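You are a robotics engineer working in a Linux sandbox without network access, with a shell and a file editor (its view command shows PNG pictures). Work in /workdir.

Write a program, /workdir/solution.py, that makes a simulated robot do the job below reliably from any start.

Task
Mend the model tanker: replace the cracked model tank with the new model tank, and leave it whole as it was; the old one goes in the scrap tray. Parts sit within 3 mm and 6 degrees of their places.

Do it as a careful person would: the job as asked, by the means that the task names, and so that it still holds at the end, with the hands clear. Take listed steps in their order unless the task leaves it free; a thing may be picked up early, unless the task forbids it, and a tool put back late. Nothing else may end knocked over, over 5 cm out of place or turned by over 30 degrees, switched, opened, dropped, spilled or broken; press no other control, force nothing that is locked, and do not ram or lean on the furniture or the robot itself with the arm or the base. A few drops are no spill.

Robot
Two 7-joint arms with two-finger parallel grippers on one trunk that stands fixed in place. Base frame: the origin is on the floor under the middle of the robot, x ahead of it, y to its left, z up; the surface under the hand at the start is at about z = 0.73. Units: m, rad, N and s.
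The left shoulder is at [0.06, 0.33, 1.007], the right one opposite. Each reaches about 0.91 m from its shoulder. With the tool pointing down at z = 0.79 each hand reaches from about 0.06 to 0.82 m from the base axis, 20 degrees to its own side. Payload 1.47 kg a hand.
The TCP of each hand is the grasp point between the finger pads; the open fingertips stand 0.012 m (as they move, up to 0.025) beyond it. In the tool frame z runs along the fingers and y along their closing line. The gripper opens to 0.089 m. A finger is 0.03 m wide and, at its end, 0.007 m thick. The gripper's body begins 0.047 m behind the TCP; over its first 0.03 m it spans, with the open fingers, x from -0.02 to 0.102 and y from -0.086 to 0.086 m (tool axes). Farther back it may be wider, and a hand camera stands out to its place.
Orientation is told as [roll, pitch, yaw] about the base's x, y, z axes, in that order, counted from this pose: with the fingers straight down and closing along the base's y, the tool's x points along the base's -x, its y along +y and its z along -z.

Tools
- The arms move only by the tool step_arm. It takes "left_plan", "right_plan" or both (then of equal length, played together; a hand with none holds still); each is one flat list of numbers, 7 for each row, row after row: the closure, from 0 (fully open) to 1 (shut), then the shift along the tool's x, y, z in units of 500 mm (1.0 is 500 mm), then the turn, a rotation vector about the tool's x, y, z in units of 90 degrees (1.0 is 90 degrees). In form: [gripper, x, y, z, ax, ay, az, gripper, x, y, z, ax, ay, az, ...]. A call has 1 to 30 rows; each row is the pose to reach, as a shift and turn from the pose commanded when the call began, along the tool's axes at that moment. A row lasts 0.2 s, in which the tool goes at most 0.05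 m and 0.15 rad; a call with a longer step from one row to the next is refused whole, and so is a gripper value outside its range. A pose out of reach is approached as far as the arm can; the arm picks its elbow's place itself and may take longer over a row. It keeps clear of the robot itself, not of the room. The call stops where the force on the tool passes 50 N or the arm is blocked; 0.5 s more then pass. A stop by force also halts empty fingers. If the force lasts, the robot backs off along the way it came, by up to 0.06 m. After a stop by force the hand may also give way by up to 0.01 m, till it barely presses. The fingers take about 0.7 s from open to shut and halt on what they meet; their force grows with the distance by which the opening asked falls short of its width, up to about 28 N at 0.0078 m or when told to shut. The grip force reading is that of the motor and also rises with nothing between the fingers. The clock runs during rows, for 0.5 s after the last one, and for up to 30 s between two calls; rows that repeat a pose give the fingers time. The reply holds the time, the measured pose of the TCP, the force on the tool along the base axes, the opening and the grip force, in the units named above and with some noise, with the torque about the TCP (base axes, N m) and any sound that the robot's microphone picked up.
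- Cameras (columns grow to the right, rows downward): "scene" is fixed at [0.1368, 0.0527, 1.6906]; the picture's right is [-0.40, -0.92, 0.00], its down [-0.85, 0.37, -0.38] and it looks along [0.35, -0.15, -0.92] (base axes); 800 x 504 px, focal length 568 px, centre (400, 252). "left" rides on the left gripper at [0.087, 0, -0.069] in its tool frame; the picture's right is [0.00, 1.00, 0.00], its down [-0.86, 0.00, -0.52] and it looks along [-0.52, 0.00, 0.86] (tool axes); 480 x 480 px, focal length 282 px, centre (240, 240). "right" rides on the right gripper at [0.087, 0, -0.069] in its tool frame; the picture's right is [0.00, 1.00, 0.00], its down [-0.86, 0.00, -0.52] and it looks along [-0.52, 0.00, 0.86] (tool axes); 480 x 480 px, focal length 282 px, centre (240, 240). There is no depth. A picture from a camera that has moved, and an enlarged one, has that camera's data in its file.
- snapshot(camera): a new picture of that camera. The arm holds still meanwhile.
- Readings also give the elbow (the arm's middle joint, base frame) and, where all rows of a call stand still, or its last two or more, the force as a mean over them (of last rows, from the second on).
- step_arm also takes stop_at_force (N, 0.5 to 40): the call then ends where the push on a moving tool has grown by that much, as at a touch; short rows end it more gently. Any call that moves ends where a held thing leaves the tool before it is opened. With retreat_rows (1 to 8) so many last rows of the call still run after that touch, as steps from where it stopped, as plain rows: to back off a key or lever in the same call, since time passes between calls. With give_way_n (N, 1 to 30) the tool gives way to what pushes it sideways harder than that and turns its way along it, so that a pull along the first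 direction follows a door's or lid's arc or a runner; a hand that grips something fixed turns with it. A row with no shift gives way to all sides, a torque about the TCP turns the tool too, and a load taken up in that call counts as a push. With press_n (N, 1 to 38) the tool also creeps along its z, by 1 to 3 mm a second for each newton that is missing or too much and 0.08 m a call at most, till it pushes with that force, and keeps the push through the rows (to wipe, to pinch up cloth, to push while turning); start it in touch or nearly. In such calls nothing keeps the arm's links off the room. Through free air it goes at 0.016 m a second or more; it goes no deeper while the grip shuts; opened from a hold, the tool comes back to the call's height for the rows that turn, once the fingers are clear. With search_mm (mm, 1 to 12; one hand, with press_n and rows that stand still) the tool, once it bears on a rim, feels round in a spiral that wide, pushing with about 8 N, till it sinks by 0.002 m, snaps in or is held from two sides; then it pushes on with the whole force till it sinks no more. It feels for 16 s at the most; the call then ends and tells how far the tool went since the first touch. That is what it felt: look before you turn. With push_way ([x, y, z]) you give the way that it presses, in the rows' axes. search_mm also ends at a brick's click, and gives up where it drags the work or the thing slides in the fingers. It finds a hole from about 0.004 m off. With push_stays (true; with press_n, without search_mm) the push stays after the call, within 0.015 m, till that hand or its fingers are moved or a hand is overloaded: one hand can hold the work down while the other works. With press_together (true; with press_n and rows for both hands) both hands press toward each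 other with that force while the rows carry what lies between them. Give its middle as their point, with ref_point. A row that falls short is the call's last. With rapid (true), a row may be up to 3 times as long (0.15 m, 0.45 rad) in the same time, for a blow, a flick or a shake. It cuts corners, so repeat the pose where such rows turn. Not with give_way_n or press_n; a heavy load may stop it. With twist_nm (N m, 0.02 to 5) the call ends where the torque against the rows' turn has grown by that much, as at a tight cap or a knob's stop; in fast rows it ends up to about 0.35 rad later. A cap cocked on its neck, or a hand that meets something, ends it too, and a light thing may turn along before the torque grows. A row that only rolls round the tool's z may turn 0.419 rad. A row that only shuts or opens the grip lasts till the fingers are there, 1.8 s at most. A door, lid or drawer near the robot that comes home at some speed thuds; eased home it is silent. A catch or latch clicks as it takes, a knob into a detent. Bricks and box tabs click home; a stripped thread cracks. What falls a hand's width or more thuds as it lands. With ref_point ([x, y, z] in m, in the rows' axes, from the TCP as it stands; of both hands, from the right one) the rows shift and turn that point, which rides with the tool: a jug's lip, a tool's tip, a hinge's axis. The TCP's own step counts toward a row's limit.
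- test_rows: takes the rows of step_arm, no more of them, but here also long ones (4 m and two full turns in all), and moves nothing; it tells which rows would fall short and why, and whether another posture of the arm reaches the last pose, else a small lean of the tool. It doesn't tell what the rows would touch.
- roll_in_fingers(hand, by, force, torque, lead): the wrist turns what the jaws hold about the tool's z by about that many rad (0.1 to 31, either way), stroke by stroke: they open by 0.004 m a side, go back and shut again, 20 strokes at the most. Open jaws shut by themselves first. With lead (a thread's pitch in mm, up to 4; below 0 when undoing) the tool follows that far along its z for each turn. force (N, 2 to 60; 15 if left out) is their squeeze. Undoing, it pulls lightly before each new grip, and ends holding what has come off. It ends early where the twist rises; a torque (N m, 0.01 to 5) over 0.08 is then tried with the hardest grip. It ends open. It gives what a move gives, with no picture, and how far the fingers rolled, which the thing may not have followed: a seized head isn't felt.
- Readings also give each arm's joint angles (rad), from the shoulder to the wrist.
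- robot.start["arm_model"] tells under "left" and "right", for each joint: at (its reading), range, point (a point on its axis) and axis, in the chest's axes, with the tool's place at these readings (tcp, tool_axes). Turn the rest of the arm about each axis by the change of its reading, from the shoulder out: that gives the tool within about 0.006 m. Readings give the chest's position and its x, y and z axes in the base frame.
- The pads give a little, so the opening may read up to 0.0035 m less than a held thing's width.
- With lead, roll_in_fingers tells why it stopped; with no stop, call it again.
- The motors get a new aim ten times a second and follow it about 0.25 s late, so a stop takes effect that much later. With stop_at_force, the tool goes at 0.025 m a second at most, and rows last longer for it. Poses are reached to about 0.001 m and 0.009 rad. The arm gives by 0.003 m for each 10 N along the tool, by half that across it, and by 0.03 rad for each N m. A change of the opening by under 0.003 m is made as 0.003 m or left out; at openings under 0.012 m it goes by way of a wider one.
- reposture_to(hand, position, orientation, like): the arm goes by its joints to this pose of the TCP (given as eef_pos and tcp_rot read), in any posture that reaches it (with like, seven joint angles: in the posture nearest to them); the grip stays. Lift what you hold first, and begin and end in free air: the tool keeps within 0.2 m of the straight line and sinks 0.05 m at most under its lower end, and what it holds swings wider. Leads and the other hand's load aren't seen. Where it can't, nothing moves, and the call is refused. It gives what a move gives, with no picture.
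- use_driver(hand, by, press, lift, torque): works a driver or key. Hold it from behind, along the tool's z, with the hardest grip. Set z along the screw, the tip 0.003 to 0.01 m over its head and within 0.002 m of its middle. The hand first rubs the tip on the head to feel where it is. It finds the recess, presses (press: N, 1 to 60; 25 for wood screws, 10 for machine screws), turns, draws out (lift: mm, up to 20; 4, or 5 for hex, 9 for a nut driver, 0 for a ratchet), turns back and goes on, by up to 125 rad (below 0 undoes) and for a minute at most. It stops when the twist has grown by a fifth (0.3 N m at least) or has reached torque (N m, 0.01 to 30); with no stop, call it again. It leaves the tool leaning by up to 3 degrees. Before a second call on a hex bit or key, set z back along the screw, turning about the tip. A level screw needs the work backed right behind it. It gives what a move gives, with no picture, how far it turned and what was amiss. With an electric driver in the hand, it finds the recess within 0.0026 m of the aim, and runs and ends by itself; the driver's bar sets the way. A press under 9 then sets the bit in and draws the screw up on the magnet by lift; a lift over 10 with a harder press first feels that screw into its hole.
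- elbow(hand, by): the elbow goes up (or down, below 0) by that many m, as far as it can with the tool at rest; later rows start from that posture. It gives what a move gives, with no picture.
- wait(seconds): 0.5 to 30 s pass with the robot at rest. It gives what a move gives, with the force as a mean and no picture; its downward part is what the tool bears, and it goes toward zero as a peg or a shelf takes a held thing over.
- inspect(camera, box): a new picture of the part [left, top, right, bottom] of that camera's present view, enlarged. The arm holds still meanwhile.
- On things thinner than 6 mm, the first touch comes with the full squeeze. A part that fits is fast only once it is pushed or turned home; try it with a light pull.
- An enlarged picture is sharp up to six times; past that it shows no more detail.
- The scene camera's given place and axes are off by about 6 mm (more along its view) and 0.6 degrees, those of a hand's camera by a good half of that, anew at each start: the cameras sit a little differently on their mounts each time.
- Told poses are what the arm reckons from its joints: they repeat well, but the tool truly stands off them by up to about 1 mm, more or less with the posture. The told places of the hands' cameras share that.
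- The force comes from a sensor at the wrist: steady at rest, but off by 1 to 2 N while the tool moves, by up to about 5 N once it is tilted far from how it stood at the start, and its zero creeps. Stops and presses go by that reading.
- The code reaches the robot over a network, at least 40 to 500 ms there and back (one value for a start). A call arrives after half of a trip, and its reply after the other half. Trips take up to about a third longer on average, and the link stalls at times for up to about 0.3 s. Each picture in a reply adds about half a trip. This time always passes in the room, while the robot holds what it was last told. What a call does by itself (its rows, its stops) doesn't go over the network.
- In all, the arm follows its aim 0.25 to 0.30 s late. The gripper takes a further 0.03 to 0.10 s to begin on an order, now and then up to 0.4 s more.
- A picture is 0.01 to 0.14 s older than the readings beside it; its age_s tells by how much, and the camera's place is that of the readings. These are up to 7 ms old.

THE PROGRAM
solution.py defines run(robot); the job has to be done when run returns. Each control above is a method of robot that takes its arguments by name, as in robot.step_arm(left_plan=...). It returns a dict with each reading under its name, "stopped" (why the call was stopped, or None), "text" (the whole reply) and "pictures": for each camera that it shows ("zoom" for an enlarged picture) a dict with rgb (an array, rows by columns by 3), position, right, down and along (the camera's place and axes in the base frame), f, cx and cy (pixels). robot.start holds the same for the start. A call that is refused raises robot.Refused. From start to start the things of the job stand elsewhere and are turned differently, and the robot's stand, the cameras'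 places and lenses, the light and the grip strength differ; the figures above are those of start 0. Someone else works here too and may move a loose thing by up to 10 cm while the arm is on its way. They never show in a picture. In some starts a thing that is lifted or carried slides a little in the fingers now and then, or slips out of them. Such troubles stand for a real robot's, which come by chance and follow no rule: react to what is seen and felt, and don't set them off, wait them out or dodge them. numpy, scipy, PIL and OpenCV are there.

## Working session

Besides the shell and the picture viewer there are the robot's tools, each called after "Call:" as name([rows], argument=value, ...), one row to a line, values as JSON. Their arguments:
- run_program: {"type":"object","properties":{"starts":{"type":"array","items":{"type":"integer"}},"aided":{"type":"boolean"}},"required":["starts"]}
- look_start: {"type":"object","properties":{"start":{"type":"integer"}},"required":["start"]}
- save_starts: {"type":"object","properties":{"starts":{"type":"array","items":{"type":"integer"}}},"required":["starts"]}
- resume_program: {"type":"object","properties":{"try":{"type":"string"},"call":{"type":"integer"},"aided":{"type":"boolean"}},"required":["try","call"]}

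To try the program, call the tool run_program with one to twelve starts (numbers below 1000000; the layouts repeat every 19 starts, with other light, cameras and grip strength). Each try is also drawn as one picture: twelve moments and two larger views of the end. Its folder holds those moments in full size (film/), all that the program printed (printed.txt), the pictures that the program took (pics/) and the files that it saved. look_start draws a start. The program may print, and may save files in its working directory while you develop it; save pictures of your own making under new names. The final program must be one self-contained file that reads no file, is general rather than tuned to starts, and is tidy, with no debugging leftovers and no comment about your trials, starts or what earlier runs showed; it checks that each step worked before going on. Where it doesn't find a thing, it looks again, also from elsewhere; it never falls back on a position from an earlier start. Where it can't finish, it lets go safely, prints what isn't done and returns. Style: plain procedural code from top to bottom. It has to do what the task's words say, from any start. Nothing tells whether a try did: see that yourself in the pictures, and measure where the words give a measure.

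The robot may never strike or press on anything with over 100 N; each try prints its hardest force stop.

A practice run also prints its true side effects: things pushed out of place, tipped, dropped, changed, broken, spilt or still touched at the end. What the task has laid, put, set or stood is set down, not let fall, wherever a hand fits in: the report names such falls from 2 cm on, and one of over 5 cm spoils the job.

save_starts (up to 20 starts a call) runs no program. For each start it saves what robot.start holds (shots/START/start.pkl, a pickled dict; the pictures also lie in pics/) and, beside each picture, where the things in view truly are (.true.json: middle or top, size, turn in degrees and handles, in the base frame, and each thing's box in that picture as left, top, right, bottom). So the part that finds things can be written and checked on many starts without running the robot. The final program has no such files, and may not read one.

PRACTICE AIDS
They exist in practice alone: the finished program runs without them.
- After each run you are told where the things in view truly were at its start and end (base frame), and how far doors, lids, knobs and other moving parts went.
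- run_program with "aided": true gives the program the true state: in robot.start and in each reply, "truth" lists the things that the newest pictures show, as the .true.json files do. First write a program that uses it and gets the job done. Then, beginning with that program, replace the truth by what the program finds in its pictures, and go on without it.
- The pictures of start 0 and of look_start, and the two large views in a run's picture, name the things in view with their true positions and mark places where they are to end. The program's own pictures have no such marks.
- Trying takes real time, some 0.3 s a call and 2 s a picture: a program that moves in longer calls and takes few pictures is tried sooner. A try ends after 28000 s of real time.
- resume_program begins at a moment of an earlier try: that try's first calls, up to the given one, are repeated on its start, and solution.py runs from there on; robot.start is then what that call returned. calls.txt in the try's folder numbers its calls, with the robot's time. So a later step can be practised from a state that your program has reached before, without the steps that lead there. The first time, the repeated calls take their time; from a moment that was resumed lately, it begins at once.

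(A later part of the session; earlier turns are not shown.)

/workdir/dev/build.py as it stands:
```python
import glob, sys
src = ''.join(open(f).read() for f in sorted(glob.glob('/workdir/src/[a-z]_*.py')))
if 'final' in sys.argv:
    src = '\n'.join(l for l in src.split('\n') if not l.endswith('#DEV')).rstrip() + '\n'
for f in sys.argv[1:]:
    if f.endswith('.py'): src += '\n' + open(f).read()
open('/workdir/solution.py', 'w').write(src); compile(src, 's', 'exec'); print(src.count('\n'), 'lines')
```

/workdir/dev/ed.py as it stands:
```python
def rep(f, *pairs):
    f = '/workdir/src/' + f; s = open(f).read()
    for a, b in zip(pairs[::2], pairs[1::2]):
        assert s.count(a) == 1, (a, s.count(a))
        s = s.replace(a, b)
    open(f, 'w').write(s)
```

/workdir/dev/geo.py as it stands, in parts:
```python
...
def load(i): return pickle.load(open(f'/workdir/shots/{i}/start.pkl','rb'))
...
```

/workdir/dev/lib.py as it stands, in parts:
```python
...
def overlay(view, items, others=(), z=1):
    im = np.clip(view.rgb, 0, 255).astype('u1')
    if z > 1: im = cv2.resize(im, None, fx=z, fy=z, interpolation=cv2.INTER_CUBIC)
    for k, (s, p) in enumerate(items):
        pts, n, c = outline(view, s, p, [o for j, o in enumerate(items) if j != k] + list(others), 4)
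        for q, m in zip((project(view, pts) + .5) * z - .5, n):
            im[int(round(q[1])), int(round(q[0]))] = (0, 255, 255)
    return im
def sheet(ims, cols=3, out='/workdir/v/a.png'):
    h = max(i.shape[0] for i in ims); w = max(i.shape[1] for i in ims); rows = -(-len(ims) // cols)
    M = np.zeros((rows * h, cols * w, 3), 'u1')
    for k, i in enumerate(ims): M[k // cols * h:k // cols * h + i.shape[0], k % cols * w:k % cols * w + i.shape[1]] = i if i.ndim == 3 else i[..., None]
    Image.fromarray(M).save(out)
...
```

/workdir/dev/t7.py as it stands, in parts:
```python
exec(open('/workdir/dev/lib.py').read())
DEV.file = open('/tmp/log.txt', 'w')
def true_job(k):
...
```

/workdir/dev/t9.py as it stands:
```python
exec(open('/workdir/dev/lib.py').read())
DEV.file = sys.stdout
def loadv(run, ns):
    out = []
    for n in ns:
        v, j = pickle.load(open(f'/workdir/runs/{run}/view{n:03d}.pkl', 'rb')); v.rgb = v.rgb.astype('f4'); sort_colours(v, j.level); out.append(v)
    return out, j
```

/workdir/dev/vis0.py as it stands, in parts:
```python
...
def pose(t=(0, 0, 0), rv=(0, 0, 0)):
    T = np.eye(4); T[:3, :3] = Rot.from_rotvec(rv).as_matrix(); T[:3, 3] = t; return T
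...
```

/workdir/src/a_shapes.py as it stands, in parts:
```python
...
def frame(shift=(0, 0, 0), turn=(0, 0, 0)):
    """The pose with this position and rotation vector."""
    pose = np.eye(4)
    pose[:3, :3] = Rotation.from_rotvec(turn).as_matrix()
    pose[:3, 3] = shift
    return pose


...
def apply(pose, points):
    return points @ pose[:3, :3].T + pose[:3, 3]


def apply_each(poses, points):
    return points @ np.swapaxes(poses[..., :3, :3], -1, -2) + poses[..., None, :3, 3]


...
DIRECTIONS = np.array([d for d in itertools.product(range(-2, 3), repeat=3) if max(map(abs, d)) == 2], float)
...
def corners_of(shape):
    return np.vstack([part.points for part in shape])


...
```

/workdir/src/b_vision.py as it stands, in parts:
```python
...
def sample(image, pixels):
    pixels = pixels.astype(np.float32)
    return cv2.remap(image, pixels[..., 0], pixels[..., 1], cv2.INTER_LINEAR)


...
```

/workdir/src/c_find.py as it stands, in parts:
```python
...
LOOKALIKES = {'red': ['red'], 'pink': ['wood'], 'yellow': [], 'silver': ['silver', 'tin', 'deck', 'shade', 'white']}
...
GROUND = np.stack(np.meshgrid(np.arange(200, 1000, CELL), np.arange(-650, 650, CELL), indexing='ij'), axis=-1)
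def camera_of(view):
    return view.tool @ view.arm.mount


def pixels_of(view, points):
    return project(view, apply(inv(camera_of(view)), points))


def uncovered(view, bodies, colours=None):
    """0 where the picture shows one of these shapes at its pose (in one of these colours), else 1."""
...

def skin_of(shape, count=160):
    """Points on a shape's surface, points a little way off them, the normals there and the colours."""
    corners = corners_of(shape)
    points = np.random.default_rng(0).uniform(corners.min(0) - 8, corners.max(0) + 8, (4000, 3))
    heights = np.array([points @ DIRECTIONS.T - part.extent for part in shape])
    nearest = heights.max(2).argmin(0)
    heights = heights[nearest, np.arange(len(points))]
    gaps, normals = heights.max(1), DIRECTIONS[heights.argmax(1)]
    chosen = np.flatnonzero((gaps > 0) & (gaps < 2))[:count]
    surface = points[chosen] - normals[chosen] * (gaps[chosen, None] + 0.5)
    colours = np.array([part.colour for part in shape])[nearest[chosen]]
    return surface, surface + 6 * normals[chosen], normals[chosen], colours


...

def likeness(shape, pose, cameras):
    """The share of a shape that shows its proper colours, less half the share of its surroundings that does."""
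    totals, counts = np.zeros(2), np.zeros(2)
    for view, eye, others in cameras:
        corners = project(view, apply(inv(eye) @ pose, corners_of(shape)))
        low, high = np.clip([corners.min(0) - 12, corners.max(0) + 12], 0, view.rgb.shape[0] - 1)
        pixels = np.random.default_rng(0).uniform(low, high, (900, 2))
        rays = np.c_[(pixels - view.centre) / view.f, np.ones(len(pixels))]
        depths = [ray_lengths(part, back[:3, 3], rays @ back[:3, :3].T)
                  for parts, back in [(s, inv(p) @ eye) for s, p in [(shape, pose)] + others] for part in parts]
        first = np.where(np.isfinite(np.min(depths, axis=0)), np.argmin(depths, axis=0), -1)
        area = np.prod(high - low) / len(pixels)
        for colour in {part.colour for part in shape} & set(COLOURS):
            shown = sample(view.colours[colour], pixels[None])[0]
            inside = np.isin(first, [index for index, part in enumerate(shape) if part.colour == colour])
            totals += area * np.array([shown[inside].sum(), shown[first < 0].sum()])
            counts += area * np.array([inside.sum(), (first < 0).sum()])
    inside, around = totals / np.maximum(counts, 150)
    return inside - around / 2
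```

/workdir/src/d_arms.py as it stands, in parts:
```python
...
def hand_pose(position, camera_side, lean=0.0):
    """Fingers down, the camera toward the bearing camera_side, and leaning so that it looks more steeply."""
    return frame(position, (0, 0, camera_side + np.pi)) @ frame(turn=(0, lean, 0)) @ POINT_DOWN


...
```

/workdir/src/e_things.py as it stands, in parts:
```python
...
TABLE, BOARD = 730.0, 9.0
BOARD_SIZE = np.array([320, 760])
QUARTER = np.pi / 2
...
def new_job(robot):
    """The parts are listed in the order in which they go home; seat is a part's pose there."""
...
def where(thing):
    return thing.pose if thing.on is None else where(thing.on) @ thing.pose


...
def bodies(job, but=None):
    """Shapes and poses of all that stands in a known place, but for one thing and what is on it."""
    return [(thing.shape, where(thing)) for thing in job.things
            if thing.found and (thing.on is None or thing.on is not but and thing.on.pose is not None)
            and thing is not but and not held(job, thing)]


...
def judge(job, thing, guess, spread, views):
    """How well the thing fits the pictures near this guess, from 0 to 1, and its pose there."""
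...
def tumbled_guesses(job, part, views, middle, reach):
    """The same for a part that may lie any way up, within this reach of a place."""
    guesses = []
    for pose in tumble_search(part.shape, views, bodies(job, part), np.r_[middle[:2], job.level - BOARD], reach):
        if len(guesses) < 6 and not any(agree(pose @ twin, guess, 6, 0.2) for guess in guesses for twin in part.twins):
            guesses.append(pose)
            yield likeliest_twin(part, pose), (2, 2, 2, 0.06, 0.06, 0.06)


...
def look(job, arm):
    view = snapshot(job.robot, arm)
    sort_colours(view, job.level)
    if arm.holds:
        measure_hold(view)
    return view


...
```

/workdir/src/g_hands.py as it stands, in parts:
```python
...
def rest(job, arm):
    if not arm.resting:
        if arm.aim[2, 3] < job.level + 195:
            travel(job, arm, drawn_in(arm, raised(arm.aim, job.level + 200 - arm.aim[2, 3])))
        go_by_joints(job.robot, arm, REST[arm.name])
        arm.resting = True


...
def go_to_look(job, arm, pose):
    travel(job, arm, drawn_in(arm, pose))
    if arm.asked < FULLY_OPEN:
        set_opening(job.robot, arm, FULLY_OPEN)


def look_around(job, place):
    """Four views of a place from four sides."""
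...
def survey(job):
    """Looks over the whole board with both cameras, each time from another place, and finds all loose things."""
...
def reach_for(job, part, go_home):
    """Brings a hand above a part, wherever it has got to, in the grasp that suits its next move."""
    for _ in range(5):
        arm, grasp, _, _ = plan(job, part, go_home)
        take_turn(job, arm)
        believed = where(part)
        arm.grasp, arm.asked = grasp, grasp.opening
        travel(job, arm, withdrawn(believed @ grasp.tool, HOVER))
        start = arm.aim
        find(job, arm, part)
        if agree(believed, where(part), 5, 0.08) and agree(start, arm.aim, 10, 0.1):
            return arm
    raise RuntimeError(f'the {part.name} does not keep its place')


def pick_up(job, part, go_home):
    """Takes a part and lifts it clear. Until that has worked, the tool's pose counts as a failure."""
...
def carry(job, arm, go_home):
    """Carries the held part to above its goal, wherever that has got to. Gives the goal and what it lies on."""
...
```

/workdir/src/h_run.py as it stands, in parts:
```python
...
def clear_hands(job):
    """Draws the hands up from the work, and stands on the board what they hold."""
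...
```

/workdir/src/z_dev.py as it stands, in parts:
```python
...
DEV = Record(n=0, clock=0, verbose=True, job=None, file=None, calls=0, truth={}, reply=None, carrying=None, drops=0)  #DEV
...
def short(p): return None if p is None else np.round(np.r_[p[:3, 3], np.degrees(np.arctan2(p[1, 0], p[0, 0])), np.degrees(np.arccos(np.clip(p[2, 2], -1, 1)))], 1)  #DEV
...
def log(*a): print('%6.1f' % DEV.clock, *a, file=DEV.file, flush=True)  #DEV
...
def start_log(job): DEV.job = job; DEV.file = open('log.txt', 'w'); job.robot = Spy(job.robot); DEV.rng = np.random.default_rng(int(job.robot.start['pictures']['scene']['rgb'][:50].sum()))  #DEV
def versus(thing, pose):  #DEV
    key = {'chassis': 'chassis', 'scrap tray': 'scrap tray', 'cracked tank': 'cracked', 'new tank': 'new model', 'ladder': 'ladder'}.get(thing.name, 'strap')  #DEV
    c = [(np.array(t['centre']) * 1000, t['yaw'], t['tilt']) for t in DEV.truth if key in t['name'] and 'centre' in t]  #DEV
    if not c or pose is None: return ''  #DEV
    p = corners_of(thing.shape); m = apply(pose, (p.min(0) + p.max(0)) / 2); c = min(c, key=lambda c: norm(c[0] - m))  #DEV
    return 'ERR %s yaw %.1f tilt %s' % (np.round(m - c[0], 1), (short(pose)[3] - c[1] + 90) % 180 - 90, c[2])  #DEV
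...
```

View /workdir/v/a.png

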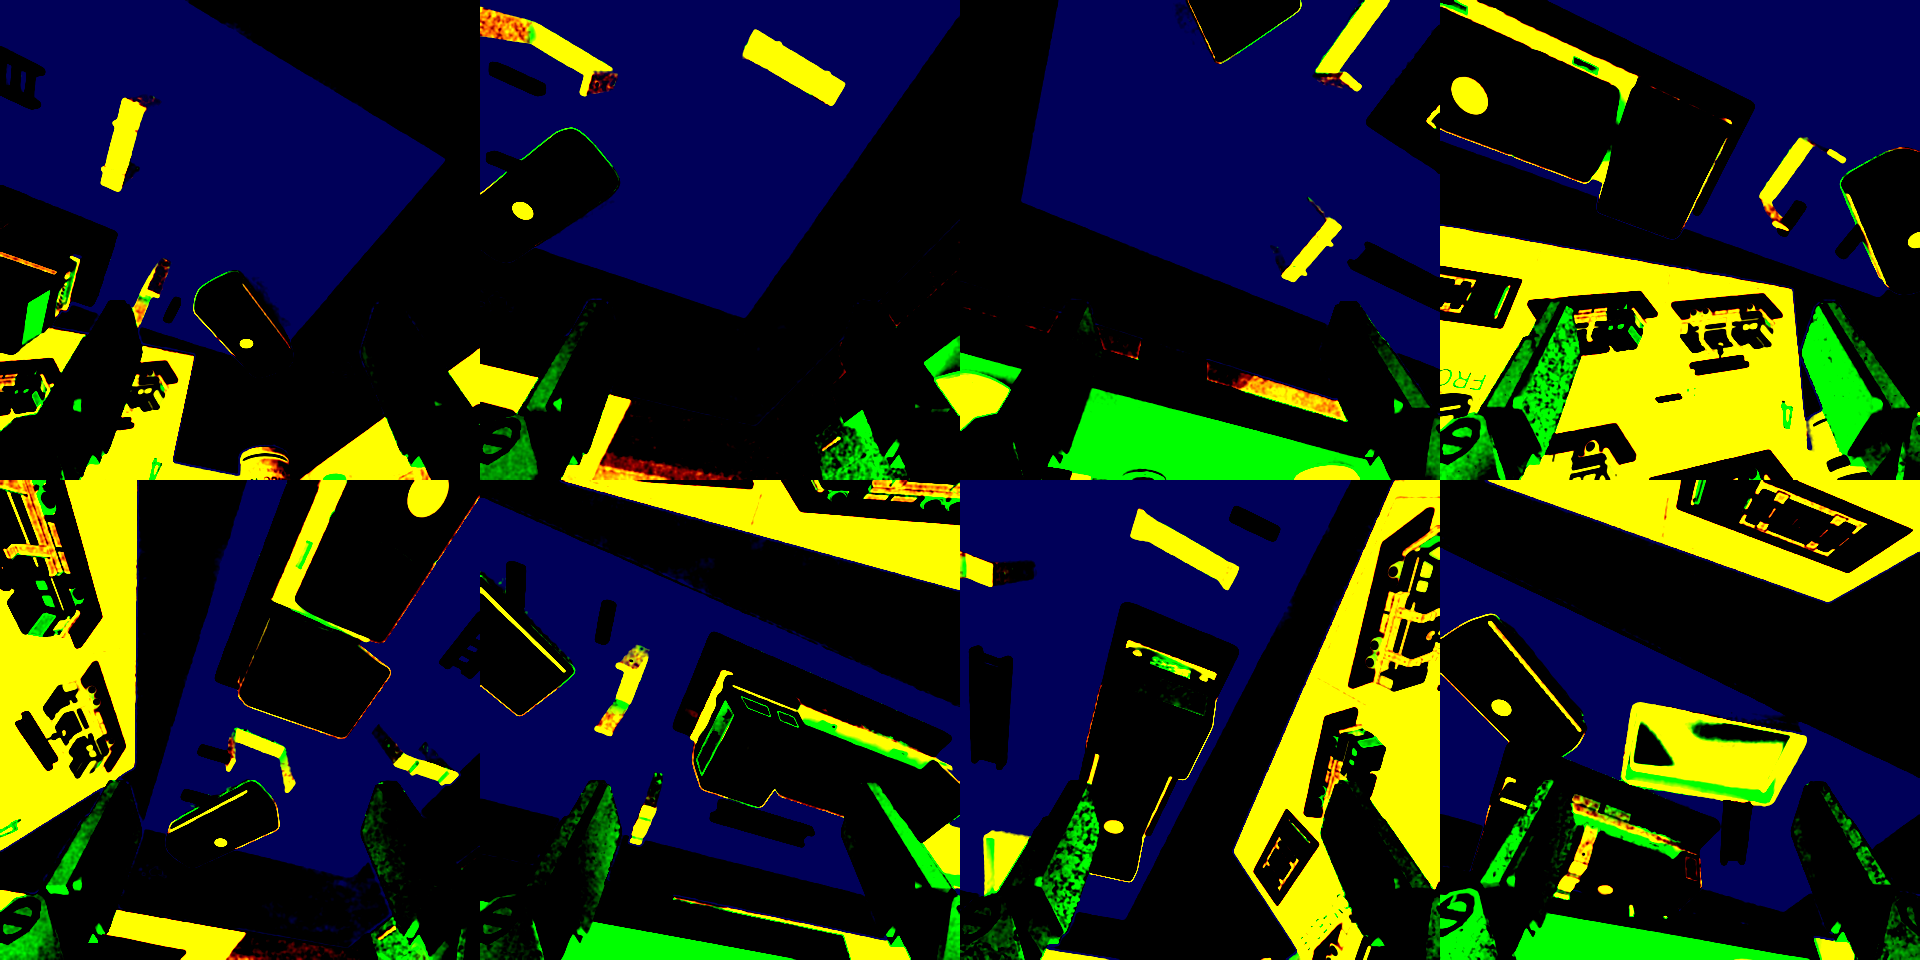

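```bash
cd /workdir; cat > dev/o_collect.py <<'P'
DROPS, DROP_P = 9, dict(strap=1, ladder=1, tank=1)
def run(robot):
    job = new_job(robot); start_log(job); survey(job); cases = []
    def true_places(part):
        key = {'cracked tank': 'cracked', 'new tank': 'new model', 'ladder': 'ladder'}.get(part.name, 'strap')
        return [np.r_[np.array(t['centre']) * 1000, t['yaw'], t['tilt']] for t in DEV.truth if key in t['name'] and 'centre' in t]
    order = [job.ladder, job.straps[1], job.straps[0], job.tanks[0], job.tanks[1]]
    for part in order:
        home = part in job.tanks
        try:
            pick_up(job, part, home)
            carry(job, part.on, home)
        except (RuntimeError, robot.Refused) as e: log('TROUBLE', e)
        if part.found: return
        try:
            clear_hands(job); n = DEV.n; seen = []
            for arm in sorted(job.arms, key=lambda arm: arm.resting):
                rest(job, arm); go_to_look(job, arm, hand_pose((500, 230 * arm.side, 1040), -arm.side * QUARTER, 0.54))
            for arm in job.arms: look(job, arm); seen += true_places(part)
            for thing in (job.chassis, job.tray): pass
            look_around(job, where(part)[:3, 3]); seen += true_places(part)
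            known = [apply(where(p), corners_of(p.shape).mean(0)) for p in job.straps if p is not part and part in job.straps]
            seen = [s for s in seen if all(norm(s[:2] - k[:2]) > 14 for k in known)]
            if not seen: return
            t = seen[-1]
            look_around(job, t[:3] + DEV.rng.normal(0, 8, 3))
            cases.append(dict(part=job.parts.index(part), first=n, truth=t)); pickle.dump(cases, open('cases.pkl', 'wb'))
            print(part.name, t.round(), 'believed', where(part)[:2, 3].round())
            mid = (corners_of(part.shape).min(0) + corners_of(part.shape).max(0)) / 2
            part.pose, part.found = frame(t[:3], (0, 0, np.radians(t[3]))) @ frame(-mid), True
            if t[2] > 785 and norm(t[:2] - where(job.chassis)[:2, 3]) < 90: 
                if part is not job.tanks[0]: return
        except (RuntimeError, robot.Refused) as e: print(e); return
P
python dev/build.py dev/o_collect.py
```

```text
1619 lines
```

Call:
run_program(starts=[4,5,8,9,10,12,13,14], aided=true)

```text
start 4: the program ran to its end; ended at 204 s after 92 calls; force stops 0; side effects: none; picture: runs/023_start4/film.png
truly, at the start (base frame, m): model tanker chassis middle [0.463, -0.028, 0.79], turned -96.0 degrees; new model tank middle [0.489, 0.172, 0.765], turned -20.0 degrees; tanker ladder middle [0.461, -0.046, 0.842], turned -96.0 degrees; model tank strap middle [0.465, -0.011, 0.814], turned -96.0 degrees; model tank strap middle [0.457, -0.082, 0.814], turned -96.0 degrees; cracked model tank middle [0.461, -0.046, 0.81], turned -96.0 degrees; scrap tin top [0.485, -0.316, 0.743], turned -93.0 degrees; scrap tray middle [0.485, -0.316, 0.751], turned -93.0 degrees; tanker project board middle [0.508, -0.057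, 0.739], turned -93.0 degrees
truly, at the end (base frame, m): model tanker chassis middle [0.463, -0.028, 0.79], turned -96.0 degrees; new model tank middle [0.489, 0.172, 0.765], turned -20.0 degrees; tanker ladder middle [0.544, -0.1, 0.744], turned -97.0 degrees; model tank strap middle [0.465, -0.011, 0.814], turned -96.0 degrees; model tank strap middle [0.458, -0.073, 0.817], turned -96.0 degrees; cracked model tank middle [0.461, -0.046, 0.81], turned -96.0 degrees; scrap tin top [0.485, -0.316, 0.743], turned -93.0 degrees; tanker project board middle [0.508, -0.057, 0.739], turned -93.0 degrees; scrap tray middle [0.485, -0.316, 0.751], turned -93.0 degrees; tanker leaflet middle [0.835, -0.045, 0.863], turned -98.0 degrees
ladder [ 544. -100.  744.  -97.    0.] believed [ 584. -123.]
rear strap [458. -73. 817. -96.  20.] believed [481. -63.]

start 5: the program ran to its end; ended at 472 s after 229 calls; force stops 0; side effects: tank old was dropped, not set down; picture: runs/023_start5/film.png
truly, at the start (base frame, m): model tanker chassis middle [0.477, 0.152, 0.79], turned -92.0 degrees; new model tank middle [0.58, -0.039, 0.765], turned 164.0 degrees; tanker ladder middle [0.476, 0.134, 0.842], turned -92.0 degrees; model tank strap middle [0.477, 0.17, 0.814], turned -92.0 degrees; model tank strap middle [0.475, 0.098, 0.814], turned -92.0 degrees; cracked model tank middle [0.476, 0.134, 0.81], turned -92.0 degrees; scrap tin top [0.535, -0.249, 0.743], turned -92.0 degrees; tanker project board middle [0.555, 0.011, 0.739], turned -92.0 degrees; scrap tray middle [0.535, -0.249, 0.751], turned -92.0 degrees
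truly, at the end (base frame, m): model tanker chassis middle [0.477, 0.152, 0.79], turned -92.0 degrees; new model tank middle [0.602, -0.038, 0.765], turned 161.0 degrees; tanker ladder middle [0.57, 0.14, 0.744], turned -91.0 degrees; model tank strap middle [0.674, 0.29, 0.746], turned 167.0 degrees; model tank strap middle [0.468, -0.132, 0.746], turned -14.0 degrees; cracked model tank middle [0.528, -0.087, 0.765], turned 154.0 degrees; scrap tin top [0.535, -0.249, 0.743], turned -92.0 degrees; tanker project board middle [0.555, 0.011, 0.739], turned -92.0 degrees; scrap tray middle [0.535, -0.249, 0.751], turned -92.0 degrees; tanker leaflet middle [0.892, 0.109, 0.863], turned -75.0 degrees
ladder [570. 140. 744. -91.   0.] believed [607. 142.]
rear strap [ 478. -125.  746.  -15.   90.] believed [471.  35.]
front strap [674. 290. 746. 166.  90.] believed [507. 252.]
cracked tank [529. -86. 765. 155.   0.] believed [ 519. -140.]
new tank [602. -38. 765. 161.   0.] believed [556.  -4.]

start 8: the program ran to its end; ended at 97 s after 50 calls; force stops 0; side effects: none; picture: runs/023_start8/film.png
truly, at the start (base frame, m): model tanker chassis middle [0.526, -0.15, 0.79], turned -102.0 degrees; new model tank middle [0.578, 0.125, 0.765], turned -148.0 degrees; tanker ladder middle [0.522, -0.168, 0.842], turned -102.0 degrees; model tank strap middle [0.53, -0.133, 0.814], turned -102.0 degrees; model tank strap middle [0.514, -0.203, 0.814], turned -102.0 degrees; cracked model tank middle [0.522, -0.168, 0.81], turned -102.0 degrees; scrap tin top [0.563, -0.403, 0.743], turned -87.0 degrees; scrap tray middle [0.563, -0.403, 0.751], turned -87.0 degrees; tanker project board middle [0.559, -0.142, 0.739], turned -87.0 degrees
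truly, at the end (base frame, m): model tanker chassis middle [0.526, -0.15, 0.79], turned -102.0 degrees; new model tank middle [0.578, 0.125, 0.765], turned -148.0 degrees; tanker ladder middle [0.521, -0.168, 0.842], turned -102.0 degrees; model tank strap middle [0.53, -0.133, 0.814], turned -102.0 degrees; model tank strap middle [0.514, -0.203, 0.814], turned -102.0 degrees; cracked model tank middle [0.522, -0.168, 0.81], turned -102.0 degrees; scrap tin top [0.563, -0.403, 0.743], turned -87.0 degrees; tanker project board middle [0.559, -0.142, 0.739], turned -87.0 degrees; scrap tray middle [0.563, -0.403, 0.751], turned -87.0 degrees; tanker leaflet middle [0.878, -0.141, 0.863], turned -82.0 degrees
ladder [ 521. -168.  842. -102.    0.] believed [ 577. -193.]

start 9: the program ran to its end; ended at 101 s after 50 calls; force stops 0; side effects: none; picture: runs/023_start9/film.png
truly, at the start (base frame, m): model tanker chassis middle [0.506, -0.042, 0.79], turned -99.0 degrees; new model tank middle [0.498, 0.213, 0.765], turned -118.0 degrees; tanker ladder middle [0.503, -0.06, 0.842], turned -99.0 degrees; model tank strap middle [0.509, -0.024, 0.814], turned -99.0 degrees; model tank strap middle [0.497, -0.095, 0.814], turned -99.0 degrees; cracked model tank middle [0.503, -0.06, 0.81], turned -99.0 degrees; scrap tin top [0.534, -0.292, 0.743], turned -86.0 degrees; scrap tray middle [0.534, -0.292, 0.751], turned -86.0 degrees; tanker project board middle [0.524, -0.032, 0.739], turned -86.0 degrees
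truly, at the end (base frame, m): model tanker chassis middle [0.506, -0.042, 0.79], turned -99.0 degrees; new model tank middle [0.498, 0.213, 0.765], turned -118.0 degrees; tanker ladder middle [0.553, -0.098, 0.797], turned -175.0 degrees; model tank strap middle [0.509, -0.024, 0.814], turned -99.0 degrees; model tank strap middle [0.497, -0.095, 0.814], turned -99.0 degrees; cracked model tank middle [0.503, -0.059, 0.81], turned -99.0 degrees; scrap tin top [0.534, -0.292, 0.743], turned -86.0 degrees; tanker project board middle [0.524, -0.032, 0.739], turned -86.0 degrees; scrap tray middle [0.534, -0.292, 0.751], turned -86.0 degrees; tanker leaflet middle [0.837, -0.043, 0.863], turned -90.0 degrees
ladder [ 553.  -98.  797. -175.   57.] believed [585. -69.]

start 10: the program ran to its end; ended at 278 s after 143 calls; force stops 0; side effects: none; picture: runs/023_start10/film.png
truly, at the start (base frame, m): model tanker chassis middle [0.527, 0.009, 0.79], turned -89.0 degrees; new model tank middle [0.458, 0.228, 0.765], turned -53.0 degrees; tanker ladder middle [0.527, -0.009, 0.842], turned -89.0 degrees; model tank strap middle [0.527, 0.027, 0.814], turned -89.0 degrees; model tank strap middle [0.528, -0.045, 0.814], turned -89.0 degrees; cracked model tank middle [0.527, -0.009, 0.81], turned -89.0 degrees; scrap tin top [0.452, -0.233, 0.743], turned -91.0 degrees; tanker project board middle [0.467, 0.027, 0.739], turned -91.0 degrees; scrap tray middle [0.452, -0.233, 0.751], turned -91.0 degrees; tanker leaflet middle [0.787, 0.117, 0.863], turned -87.0 degrees
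truly, at the end (base frame, m): model tanker chassis middle [0.527, 0.009, 0.79], turned -89.0 degrees; new model tank middle [0.458, 0.228, 0.765], turned -53.0 degrees; tanker ladder middle [0.431, -0.007, 0.744], turned -89.0 degrees; model tank strap middle [0.429, -0.094, 0.752], turned 85.0 degrees; model tank strap middle [0.555, -0.245, 0.746], turned 168.0 degrees; cracked model tank middle [0.463, -0.032, 0.807], turned -62.0 degrees; scrap tin top [0.452, -0.233, 0.743], turned -91.0 degrees; tanker project board middle [0.467, 0.027, 0.739], turned -91.0 degrees; scrap tray middle [0.452, -0.233, 0.751], turned -91.0 degrees; tanker leaflet middle [0.787, 0.117, 0.863], turned -87.0 degrees
ladder [431.  -7. 744. -89. 180.] believed [414.  -3.]
rear strap [ 555. -245.  746.  170.   90.] believed [ 552. -178.]
front strap [429. -94. 752.  85.  78.] believed [478.  53.]
stopped in row 5 (right hand): the held thing left the tool; the commanded pose is now the measured one

start 12: the program ran to its end; ended at 112 s after 50 calls; force stops 0; side effects: none; picture: runs/023_start12/film.png
truly, at the start (base frame, m): model tanker chassis middle [0.715, -0.144, 0.79], turned -86.0 degrees; new model tank middle [0.741, 0.169, 0.766], turned -15.0 degrees; tanker ladder middle [0.716, -0.161, 0.842], turned -86.0 degrees; model tank strap middle [0.713, -0.126, 0.814], turned -86.0 degrees; model tank strap middle [0.719, -0.197, 0.814], turned -86.0 degrees; cracked model tank middle [0.716, -0.161, 0.81], turned -86.0 degrees; scrap tin top [0.692, -0.384, 0.743], turned -90.0 degrees; scrap tray middle [0.692, -0.384, 0.751], turned -90.0 degrees; tanker project board middle [0.703, -0.124, 0.739], turned -90.0 degrees
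truly, at the end (base frame, m): model tanker chassis middle [0.715, -0.144, 0.79], turned -86.0 degrees; new model tank middle [0.741, 0.169, 0.766], turned -15.0 degrees; tanker ladder middle [0.653, -0.136, 0.797], turned -168.0 degrees; model tank strap middle [0.713, -0.126, 0.814], turned -86.0 degrees; model tank strap middle [0.719, -0.197, 0.814], turned -86.0 degrees; cracked model tank middle [0.716, -0.161, 0.81], turned -86.0 degrees; scrap tin top [0.692, -0.384, 0.743], turned -90.0 degrees; tanker project board middle [0.703, -0.124, 0.739], turned -90.0 degrees; scrap tray middle [0.692, -0.384, 0.751], turned -90.0 degrees; tanker leaflet middle [1.0, -0.048, 0.863], turned -84.0 degrees
ladder [ 653. -136.  797. -168.  124.] believed [ 639. -168.]

start 13: the program ran to its end; ended at 188 s after 91 calls; force stops 0; side effects: none; picture: runs/023_start13/film.png
truly, at the start (base frame, m): model tanker chassis middle [0.542, -0.014, 0.79], turned -91.0 degrees; new model tank middle [0.52, 0.2, 0.765], turned 61.0 degrees; tanker ladder middle [0.542, -0.032, 0.842], turned -91.0 degrees; model tank strap middle [0.542, 0.004, 0.814], turned -91.0 degrees; model tank strap middle [0.542, -0.068, 0.814], turned -91.0 degrees; cracked model tank middle [0.542, -0.032, 0.81], turned -91.0 degrees; scrap tin top [0.51, -0.303, 0.743], turned -92.0 degrees; scrap tray middle [0.51, -0.303, 0.751], turned -92.0 degrees; tanker project board middle [0.53, -0.044, 0.739], turned -92.0 degrees
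truly, at the end (base frame, m): model tanker chassis middle [0.542, -0.014, 0.79], turned -91.0 degrees; new model tank middle [0.52, 0.2, 0.765], turned 61.0 degrees; tanker ladder middle [0.648, -0.104, 0.744], turned -84.0 degrees; model tank strap middle [0.542, 0.004, 0.814], turned -91.0 degrees; model tank strap middle [0.541, -0.068, 0.815], turned -91.0 degrees; cracked model tank middle [0.542, -0.032, 0.81], turned -91.0 degrees; scrap tin top [0.51, -0.303, 0.743], turned -92.0 degrees; tanker project board middle [0.53, -0.044, 0.739], turned -92.0 degrees; scrap tray middle [0.51, -0.303, 0.751], turned -92.0 degrees; tanker leaflet middle [0.836, 0.134, 0.863], turned -95.0 degrees
ladder [ 648. -104.  744.  -84.    0.] believed [ 619. -171.]
rear strap [541. -68. 815. -91.   0.] believed [526. -70.]

start 14: the program ran to its end; ended at 265 s after 132 calls; force stops 0; side effects: none; picture: runs/023_start14/film.png
truly, at the start (base frame, m): model tanker chassis middle [0.621, -0.015, 0.79], turned -70.0 degrees; new model tank middle [0.623, 0.244, 0.765], turned -147.0 degrees; tanker ladder middle [0.627, -0.032, 0.842], turned -70.0 degrees; model tank strap middle [0.615, 0.001, 0.814], turned -70.0 degrees; model tank strap middle [0.64, -0.066, 0.814], turned -70.0 degrees; cracked model tank middle [0.627, -0.032, 0.81], turned -70.0 degrees; scrap tin top [0.551, -0.262, 0.743], turned -94.0 degrees; scrap tray middle [0.551, -0.262, 0.751], turned -94.0 degrees; tanker project board middle [0.577, -0.003, 0.739], turned -94.0 degrees
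truly, at the end (base frame, m): model tanker chassis middle [0.621, -0.015, 0.79], turned -70.0 degrees; new model tank middle [0.623, 0.244, 0.765], turned -147.0 degrees; tanker ladder middle [0.783, 0.038, 0.735], turned -90.0 degrees; model tank strap middle [0.618, -0.008, 0.817], turned -70.0 degrees; model tank strap middle [0.435, -0.152, 0.769], turned -44.0 degrees; cracked model tank middle [0.627, -0.032, 0.81], turned -70.0 degrees; scrap tin top [0.551, -0.262, 0.743], turned -94.0 degrees; tanker project board middle [0.577, -0.003, 0.739], turned -94.0 degrees; tanker leaflet middle [0.899, 0.065, 0.863], turned -89.0 degrees; scrap tray middle [0.551, -0.262, 0.751], turned -94.0 degrees
ladder [783.  38. 735. -90. 180.] believed [557. -53.]
rear strap [ 435. -152.  769.  -44.  180.] believed [488. -74.]
front strap [618.  -8. 817. -70.  20.] believed [608.   1.]
```

```bash
cd /workdir; cat > dev/t10.py <<'P'
exec(open('/workdir/dev/t9.py').read())
DEV.file = open('/tmp/log.txt', 'w')
def all_cases():
    out = []
    for f in sorted(glob.glob('/workdir/runs/02[3-9]*/cases.pkl')):
        for c in pickle.load(open(f, 'rb')): out.append(dict(c, run=f.split('/')[-2]))
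    return out
def open_case(c):
    vs, job = loadv(c['run'], range(c['first'], c['first'] + 10)); part = job.parts[c['part']]
    fresh = new_job(Record(start=pickle.load(open('/workdir/shots/0/start.pkl', 'rb'))))
    for a, b in zip(job.things, fresh.things):
        for k, v in vars(b).items():
            if k not in ('on', 'pose', 'found', 'placed', 'home'): setattr(a, k, v)
    return vs, job, part
def err(part, pose, t):
    p = corners_of(part.shape); m = apply(pose, (p.min(0) + p.max(0)) / 2)
    tilt = np.degrees(np.arccos(np.clip(pose[2, 2], -1, 1)))
    return norm(m - t[:3]), min(abs(tilt - t[4]), abs(180 - tilt - t[4]) if part.name == 'ladder' else 999)
def draw(vs, job, part, poses):
    return [overlay(v, [(part.shape, inv(camera_of(v)) @ p) for p in poses]) for v in vs]
if sys.argv[0].endswith('t10.py'):
    ims = []
    for i, c in enumerate(all_cases()):
        v, j = pickle.load(open(f'/workdir/runs/{c["run"]}/view{c["first"] + 7:03d}.pkl', 'rb'))
        u = np.rint(pixels_of(v, c['truth'][:3])).astype(int); im = np.pad(v.rgb, ((130, 130), (130, 130), (0, 0)))[u[1]:u[1] + 260, u[0]:u[0] + 260].copy()
        cv2.putText(im, str(i), (5, 20), 0, .7, (255, 0, 255), 2); ims.append(im)
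    sheet(ims, 7)
P
python dev/t10.py
```

```text
(no output)
```

View /workdir/v/a.png

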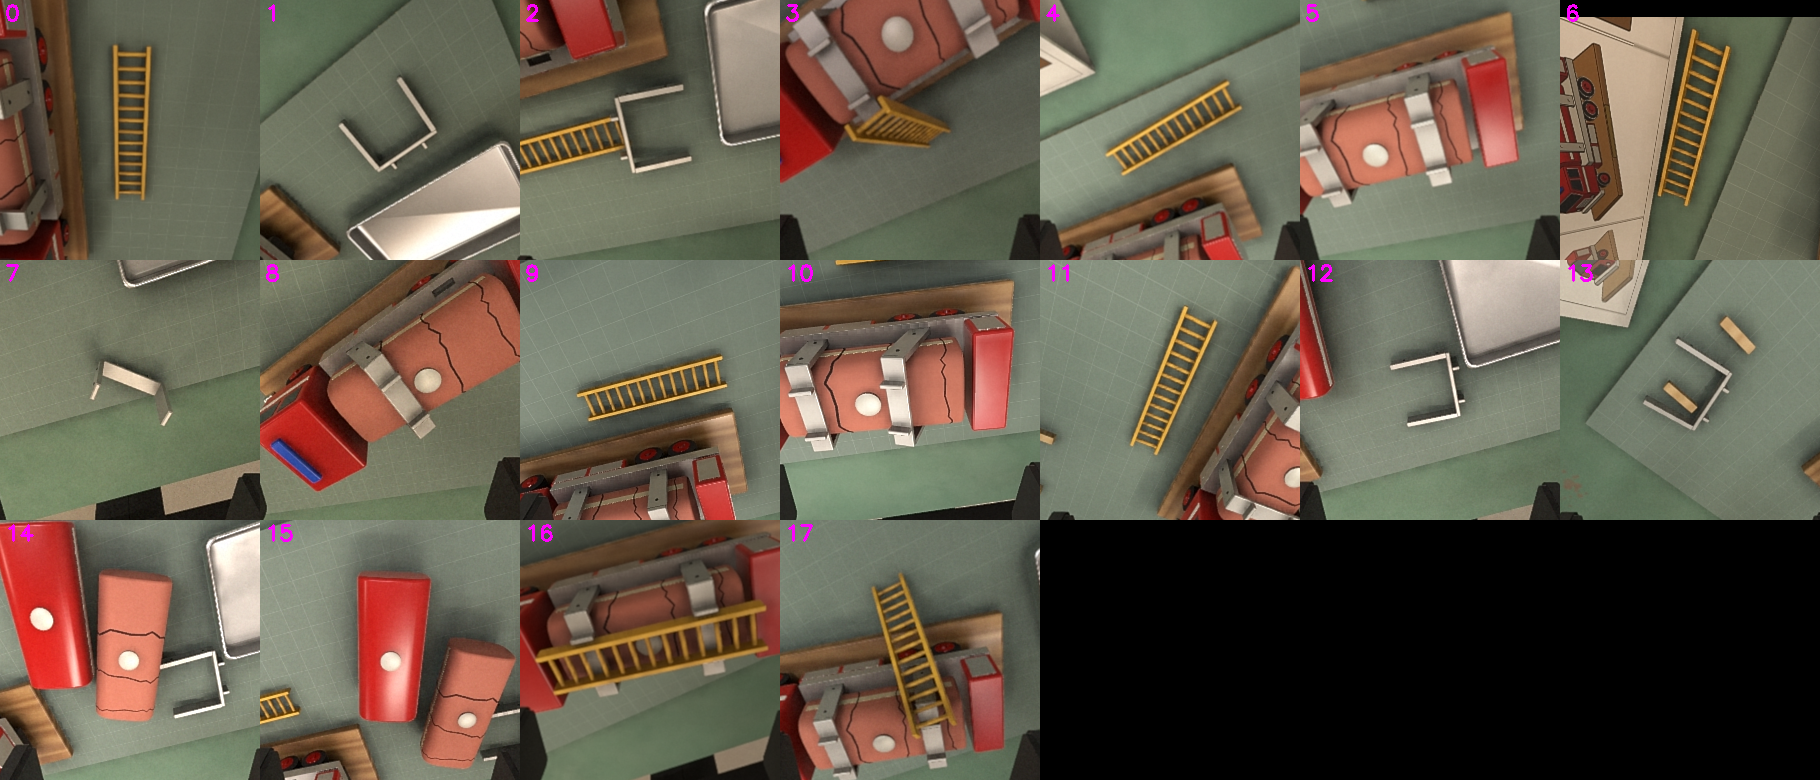

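```bash
cd /workdir; cat > dev/t11.py <<'P'
exec(open('/workdir/dev/t10.py').read())
from multiprocessing import Pool
cv2.setNumThreads(1)
cases = all_cases()
def one(i):
    c = cases[i]; vs, job, part = open_case(c); t = c['truth']; out = '%2d %-6s t%3d |' % (i, part.name[:6], t[4])
    believed = where(part)
    for name, views, place in (('wide+', vs[:6], believed[:3, 3]), ('near', vs[6:], t[:3] + 20)):
        t0 = time.time(); res = []
        for g, s in tumbled_guesses(job, part, views, place, 250 if name == 'wide+' else 120):
            res.append((*judge(job, part, g, s, views), err(part, g, t)))
        good = [k for k, r in enumerate(res) if r[2][0] < 10 and r[2][1] < 15]
        best = max(res, key=lambda r: r[0]); e = err(part, best[1], t)
        wrong = max([r[0] for r in res if err(part, r[1], t)[0] > 8 or err(part, r[1], t)[1] > 10], default=0)
        out += ' %s rank %-6s e0 %3.0f best %.2f err %3.0f %3.0f wrong %.2f %s %2.0fs |' % (name, ''.join(map(str, good)), res[0][2][0], best[0], *e, wrong, 'ok ' if e[0] < 5 and e[1] < 6 and best[0] > .36 else 'BAD', time.time() - t0)
    return out
with Pool(2) as p:
    for o in p.imap(one, [int(a) for a in sys.argv[1:]] or range(len(cases))): print(o, flush=True)
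P
OMP_NUM_THREADS=1 OPENBLAS_NUM_THREADS=1 python dev/t11.py
```

```text
 0 ladder t180 | wide+ rank 0      e0  10 best 0.67 err  10   2 wrong 0.67 BAD  9s | near rank 1      e0  12 best 0.81 err   2   0 wrong 0.70 ok   5s |
 1 rear s t 90 | wide+ rank        e0 331 best 0.20 err 320   3 wrong 0.20 BAD  8s | near rank        e0 162 best 0.04 err 165  76 wrong 0.04 BAD  5s |
 2 front  t 78 | wide+ rank        e0 327 best 0.23 err 300  12 wrong 0.23 BAD  8s | near rank        e0 170 best 0.22 err 168  73 wrong 0.22 BAD  5s |
 3 ladder t124 | wide+ rank 0124   e0   5 best 0.49 err   5   1 wrong 0.37 BAD  8s | near rank 0      e0   5 best 0.87 err   3   0 wrong 0.36 ok   5s |
 4 ladder t  0 | wide+ rank 02     e0   1 best 0.67 err   1   4 wrong 0.62 ok   8s | near rank        e0  20 best 0.58 err  10  10 wrong 0.58 BAD  6s |
 5 rear s t  0 | wide+ rank        e0 232 best 0.27 err 244  82 wrong 0.27 BAD  8s | near rank        e0 147 best 0.26 err 186  97 wrong 0.26 BAD  5s |
 6 ladder t180 | wide+ rank        e0  26 best 0.46 err  33  65 wrong 0.46 BAD  8s | near rank        e0  10 best 0.39 err  15  81 wrong 0.39 BAD  6s |
 7 rear s t180 | wide+ rank        e0 375 best 0.29 err 375  82 wrong 0.29 BAD  8s | near rank        e0 165 best 0.09 err 156  82 wrong 0.09 BAD  6s |
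 8 front  t 20 | wide+ rank        e0 146 best 0.19 err 147  83 wrong 0.19 BAD  7s | near rank        e0 154 best 0.24 err 175  51 wrong 0.24 BAD  5s |
 9 ladder t  0 | wide+ rank 0      e0   9 best 0.68 err   9   3 wrong 0.68 BAD  9s | near rank 0      e0   3 best 0.83 err   2   1 wrong 0.75 ok   6s |
10 rear s t 20 | wide+ rank        e0 310 best 0.25 err 269  72 wrong 0.25 BAD  8s | near rank 4      e0 172 best 0.66 err   2   0 wrong 0.09 ok   5s |
11 ladder t  0 | wide+ rank 23     e0   3 best 0.70 err   2   1 wrong 0.65 ok   8s | near rank 1      e0  10 best 0.74 err   2   4 wrong 0.66 ok   6s |
12 rear s t 90 | wide+ rank        e0 377 best 0.38 err 415  13 wrong 0.38 BAD  8s | near rank        e0 205 best 0.09 err 199  80 wrong 0.09 BAD  6s |
13 front  t 90 | wide+ rank        e0 108 best 0.30 err 141  13 wrong 0.30 BAD  7s | near rank        e0 153 best 0.15 err 164   5 wrong 0.15 BAD  5s |
14 cracke t  0 | wide+ rank 0145   e0   1 best 0.71 err   1   2 wrong 0.39 ok   8s | near rank 01     e0   1 best 0.79 err   0   2 wrong 0.33 ok   6s |
15 new ta t  0 | wide+ rank 0135   e0   2 best 0.63 err   1   1 wrong 0.46 ok   7s | near rank 0123   e0   2 best 0.78 err   1   2 wrong 0.55 ok   6s |
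16 ladder t  0 | wide+ rank 25     e0  10 best 0.89 err   0   0 wrong 0.76 ok  10s | near rank 124    e0  11 best 0.90 err   0   0 wrong 0.79 ok   7s |
17 ladder t 57 | wide+ rank 012    e0   7 best 0.63 err   3   1 wrong 0.39 ok   9s | near rank 01234  e0   7 best 0.56 err   8   1 wrong 0.53 BAD  6s |
```

```bash
cd /workdir; python - <<'P'
s = open('src/c_find.py').read()
a, b = s.index('def skin_of'), s.index('def likeness')
s = s[:a] + '''def skin_of(shape, count=200):
    """Points spread over those faces of a shape that have its main colour, and the normals there."""
    corners = corners_of(shape)
    points = np.random.default_rng(0).uniform(corners.min(0) - 2, corners.max(0) + 2, (5000, 3))
    heights = np.array([points @ DIRECTIONS.T - part.extent for part in shape])
    nearest = heights.max(2).argmin(0)
    heights = heights[nearest, np.arange(len(points))]
    gaps, normals = heights.max(1), DIRECTIONS[heights.argmax(1)]
    alike = np.array([part.colour == shape[0].colour for part in shape])[nearest]
    chosen = np.flatnonzero((gaps > 0) & (gaps < 1) & alike)[:count]
    return points[chosen] - normals[chosen] * (gaps[chosen, None] + 0.5), normals[chosen]


def signs_of(shape, view, others):
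    """A map of what speaks for a part and against it: its colour, unless that belongs to
    another thing or covers too wide a patch, and the colour of the board."""
    colour = shape[0].colour
    shown = view.colours[colour] * (0.3 + 0.7 * uncovered(view, others, LOOKALIKES[colour]))
    width = int(3 * np.ptp(corners_of(shape), axis=0).min() * view.f / (camera_of(view)[2, 3] - TABLE))
    shown = cv2.morphologyEx(shown, cv2.MORPH_TOPHAT, np.ones((width, width), np.uint8))
    return (shown - 0.15 - 0.4 * view.colours['board']) * uncovered(view, view.own)


def tumble_search(shape, views, others, ground):
    """Poses of a part that may lie any way up on this ground, the likeliest first.

    Random poses are nudged about and thinned out by the signs that the pictures show on their faces.
    """
    random, (surface, normals) = np.random.default_rng(0), skin_of(shape)
    images = [signs_of(shape, view, others) for view in views]

    def signs_at(points, blur):
        return [sample(cv2.GaussianBlur(image, (0, 0), blur), pixels_of(view, points)) for view, image in zip(views, images)]

    def merit(poses, blur):
        points, total = apply_each(poses, surface[::blur]), 0
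        for view, signs in zip(views, signs_at(points, blur)):
            sight = (camera_of(view)[:3, 3] - points.mean(1))[:, None] @ poses[:, :3, :3]
            total += np.mean(signs * np.maximum(sight[:, 0] @ normals[::blur].T, 0), 1) / norm(sight[:, 0], axis=1)
        return total - np.maximum(TABLE - points[..., 2].min(1), 0) / 50

    def nudged(poses, size):
        steps, pivots = np.tile(np.eye(4), (len(poses), 1, 1)), random.choice(surface, len(poses))
        amounts = random.standard_t(2, (len(poses), 6)) * (random.random((len(poses), 6)) < 0.35) * size
        steps[:, :3, :3] = Rotation.from_rotvec(0.04 * amounts[:, 3:]).as_matrix()
        steps[:, :3, 3] = pivots - apply_each(steps, pivots[:, None])[:, 0] + amounts[:, :3]
        return poses @ steps

    count = 30000
    places = np.c_[random.choice(ground, 10 ** 6), np.full(10 ** 6, TABLE + 70)] + random.uniform(-1, 1, (10 ** 6, 3)) * (2, 2, 70)
    odds = np.maximum(sum(signs_at(places.reshape(1000, -1, 3), 1)).ravel().astype(float), 1e-3) ** 3
    yaws = Rotation.from_rotvec(random.uniform(-np.pi, np.pi, (count, 1)) * (0, 0, 1))
    leans = Rotation.from_rotvec(random.normal(0, 0.4, (count, 3)) * random.integers(0, 2, (count, 1)))
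    poses = np.tile(np.eye(4), (count, 1, 1))
    poses[:, :3, :3] = (leans * yaws * Rotation.create_group('O')[random.integers(0, 24, count)]).as_matrix()
    poses[:, :3, 3] = (random.choice(places, count, p=odds / odds.sum())
                       - apply_each(poses, random.choice(surface, (count, 1)))[:, 0])
    for count, rounds, size in ((2000, 20, 3), (400, 50, 2), (100, 100, 1)):
        merits = merit(poses, size)
        best = np.argsort(-merits)[:count]
        poses, merits = poses[best], merits[best]
        for _ in range(rounds):
            trials = nudged(poses, size)
            gains = merit(trials, size) - merits
            poses[gains > 0], merits = trials[gains > 0], merits + np.maximum(gains, 0)
    log('   merits', np.sort(merits)[::-1][:40:4])  #DEV
    return poses[np.argsort(-merits)]


''' + s[b:]
open('src/c_find.py', 'w').write(s)
exec(open('dev/ed.py').read())
rep('e_things.py', '''    guesses = []
    for pose in tumble_search(part.shape, views, bodies(job, part), np.r_[middle[:2], job.level - BOARD], reach):
''', '''    guesses = []
    near = (norm(GROUND - middle[:2], axis=2) < reach) & (job.on_board[..., 0] < BOARD_SIZE[0] / 2 + 60)
    for pose in tumble_search(part.shape, views, bodies(job, part), GROUND[near]):
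''')
P
OMP_NUM_THREADS=1 OPENBLAS_NUM_THREADS=1 python dev/t11.py
```

```text
 0 ladder t180 | wide+ rank 4      e0  10 best 0.74 err   1   3 wrong 0.53 ok   6s | near rank 234    e0   8 best 0.81 err   2   2 wrong 0.71 ok   4s |
 1 rear s t 90 | wide+ rank        e0 242 best 0.28 err 228   1 wrong 0.28 BAD  5s | near rank 0      e0   1 best 0.55 err   2   2 wrong 0.19 ok   3s |
 2 front  t 78 | wide+ rank        e0 279 best 0.26 err 279  12 wrong 0.26 BAD  5s | near rank 0      e0   1 best 0.62 err   2   1 wrong 0.42 ok   3s |
 3 ladder t124 | wide+ rank 014    e0   4 best 0.49 err   5   1 wrong 0.41 ok   6s | near rank 034    e0   3 best 0.86 err   3   1 wrong 0.78 ok   4s |
 4 ladder t  0 | wide+ rank        e0  10 best 0.61 err  10   4 wrong 0.61 BAD  6s | near rank 2      e0  10 best 0.72 err   1   2 wrong 0.58 ok   4s |
 5 rear s t  0 | wide+ rank        e0  12 best 0.45 err  13  95 wrong 0.45 BAD  5s | near rank        e0 186 best 0.38 err 179  85 wrong 0.38 BAD  4s |
 6 ladder t180 | wide+ rank 4      e0   6 best 0.65 err   3   2 wrong 0.47 ok   5s | near rank 01     e0   9 best 0.71 err   3   1 wrong 0.53 ok   4s |
 7 rear s t180 | wide+ rank        e0   5 best 0.32 err   8  22 wrong 0.32 BAD  6s | near rank 02     e0   3 best 0.66 err   3   1 wrong 0.28 ok   4s |
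 8 front  t 20 | wide+ rank        e0   8 best 0.45 err   8  68 wrong 0.45 BAD  5s | near rank        e0 192 best 0.60 err  11  69 wrong 0.60 BAD  4s |
 9 ladder t  0 | wide+ rank 4      e0   3 best 0.75 err   3   0 wrong 0.58 ok   6s | near rank 0124   e0   2 best 0.85 err   2   0 wrong 0.74 ok   4s |
10 rear s t 20 | wide+ rank        e0  20 best 0.42 err  21  71 wrong 0.42 BAD  5s | near rank        e0  12 best 0.49 err  12  70 wrong 0.49 BAD  3s |
11 ladder t  0 | wide+ rank 4      e0  10 best 0.70 err   2   0 wrong 0.52 ok   6s | near rank 23     e0   4 best 0.73 err   2   0 wrong 0.65 ok   4s |
12 rear s t 90 | wide+ rank        e0 398 best 0.29 err 390   4 wrong 0.29 BAD  5s | near rank 01     e0   1 best 0.60 err   2   1 wrong 0.47 ok   3s |
13 front  t 90 | wide+ rank        e0  91 best 0.34 err  90  24 wrong 0.34 BAD  5s | near rank        e0 104 best 0.20 err 103  12 wrong 0.20 BAD  4s |
14 cracke t  0 | wide+ rank        e0   5 best 0.48 err   7  83 wrong 0.48 BAD  5s | near rank        e0   6 best 0.47 err   6  78 wrong 0.47 BAD  4s |
15 new ta t  0 | wide+ rank        e0   4 best 0.43 err   5 100 wrong 0.43 BAD  5s | near rank        e0   5 best 0.46 err   6  76 wrong 0.46 BAD  4s |
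16 ladder t  0 | wide+ rank 0235   e0   0 best 0.87 err   0   0 wrong 0.77 ok   7s | near rank 01234  e0   1 best 0.90 err   0   0 wrong 0.79 ok   5s |
17 ladder t 57 | wide+ rank 0124   e0   3 best 0.63 err   3   1 wrong 0.36 ok   6s | near rank 02     e0   3 best 0.73 err   3   1 wrong 0.34 ok   4s |
```

```bash
cd /workdir; cat > dev/t12.py <<'P'
exec(open('/workdir/dev/t10.py').read())
cases = all_cases(); ims = []
for a in sys.argv[1:]:
    c = cases[int(a[:-1])]; vs, job, part = open_case(c); t = c['truth']
    views, place, reach = (vs[:6], where(part)[:3, 3], 250) if a[-1] == 'w' else (vs[6:], t[:3] + 20, 120)
    gs = [g for g, s in tumbled_guesses(job, part, views, place, reach)][:3]; print(a, [short(g) for g in gs], t)
    for v in views[-4:]:
        s = signs_of(part.shape, v, bodies(job, part)); v.rgb = v.rgb * .5 + np.dstack([np.maximum(s, 0) * 200, 0 * s, np.maximum(s, 0) * 200])
    ims += draw(views[-4:], job, part, gs)
sheet(ims, 4)
P
python dev/t12.py 1w 13n 12w
```

```text
1w [array([705.4, -23.2, 761. ,  -7.5,  89.7]), array([697. , -87.8, 762.3,   1.6,  91.5]), array([695.1, -95. , 761.2,   1.8,  88.7])] [ 555. -245.  746.  170.   90.]
13n [array([805.4, 277.1, 761.3, -89.3,  86.9]), array([ 802.9,  267.1,  762.1, -104.2,   90.9]), array([804.6, 287.5, 760.8, -79.8,  83.7])] [674. 290. 746. 166.  90.]
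12w [array([777.6, 166.7, 828.5, -50.6, 119. ]), array([757.1, 126.3, 829.3,  36.3,  90.3]), array([720.9, 192.3, 824. ,  34.9,  90.1])] [ 478. -125.  746.  -15.   90.]
```

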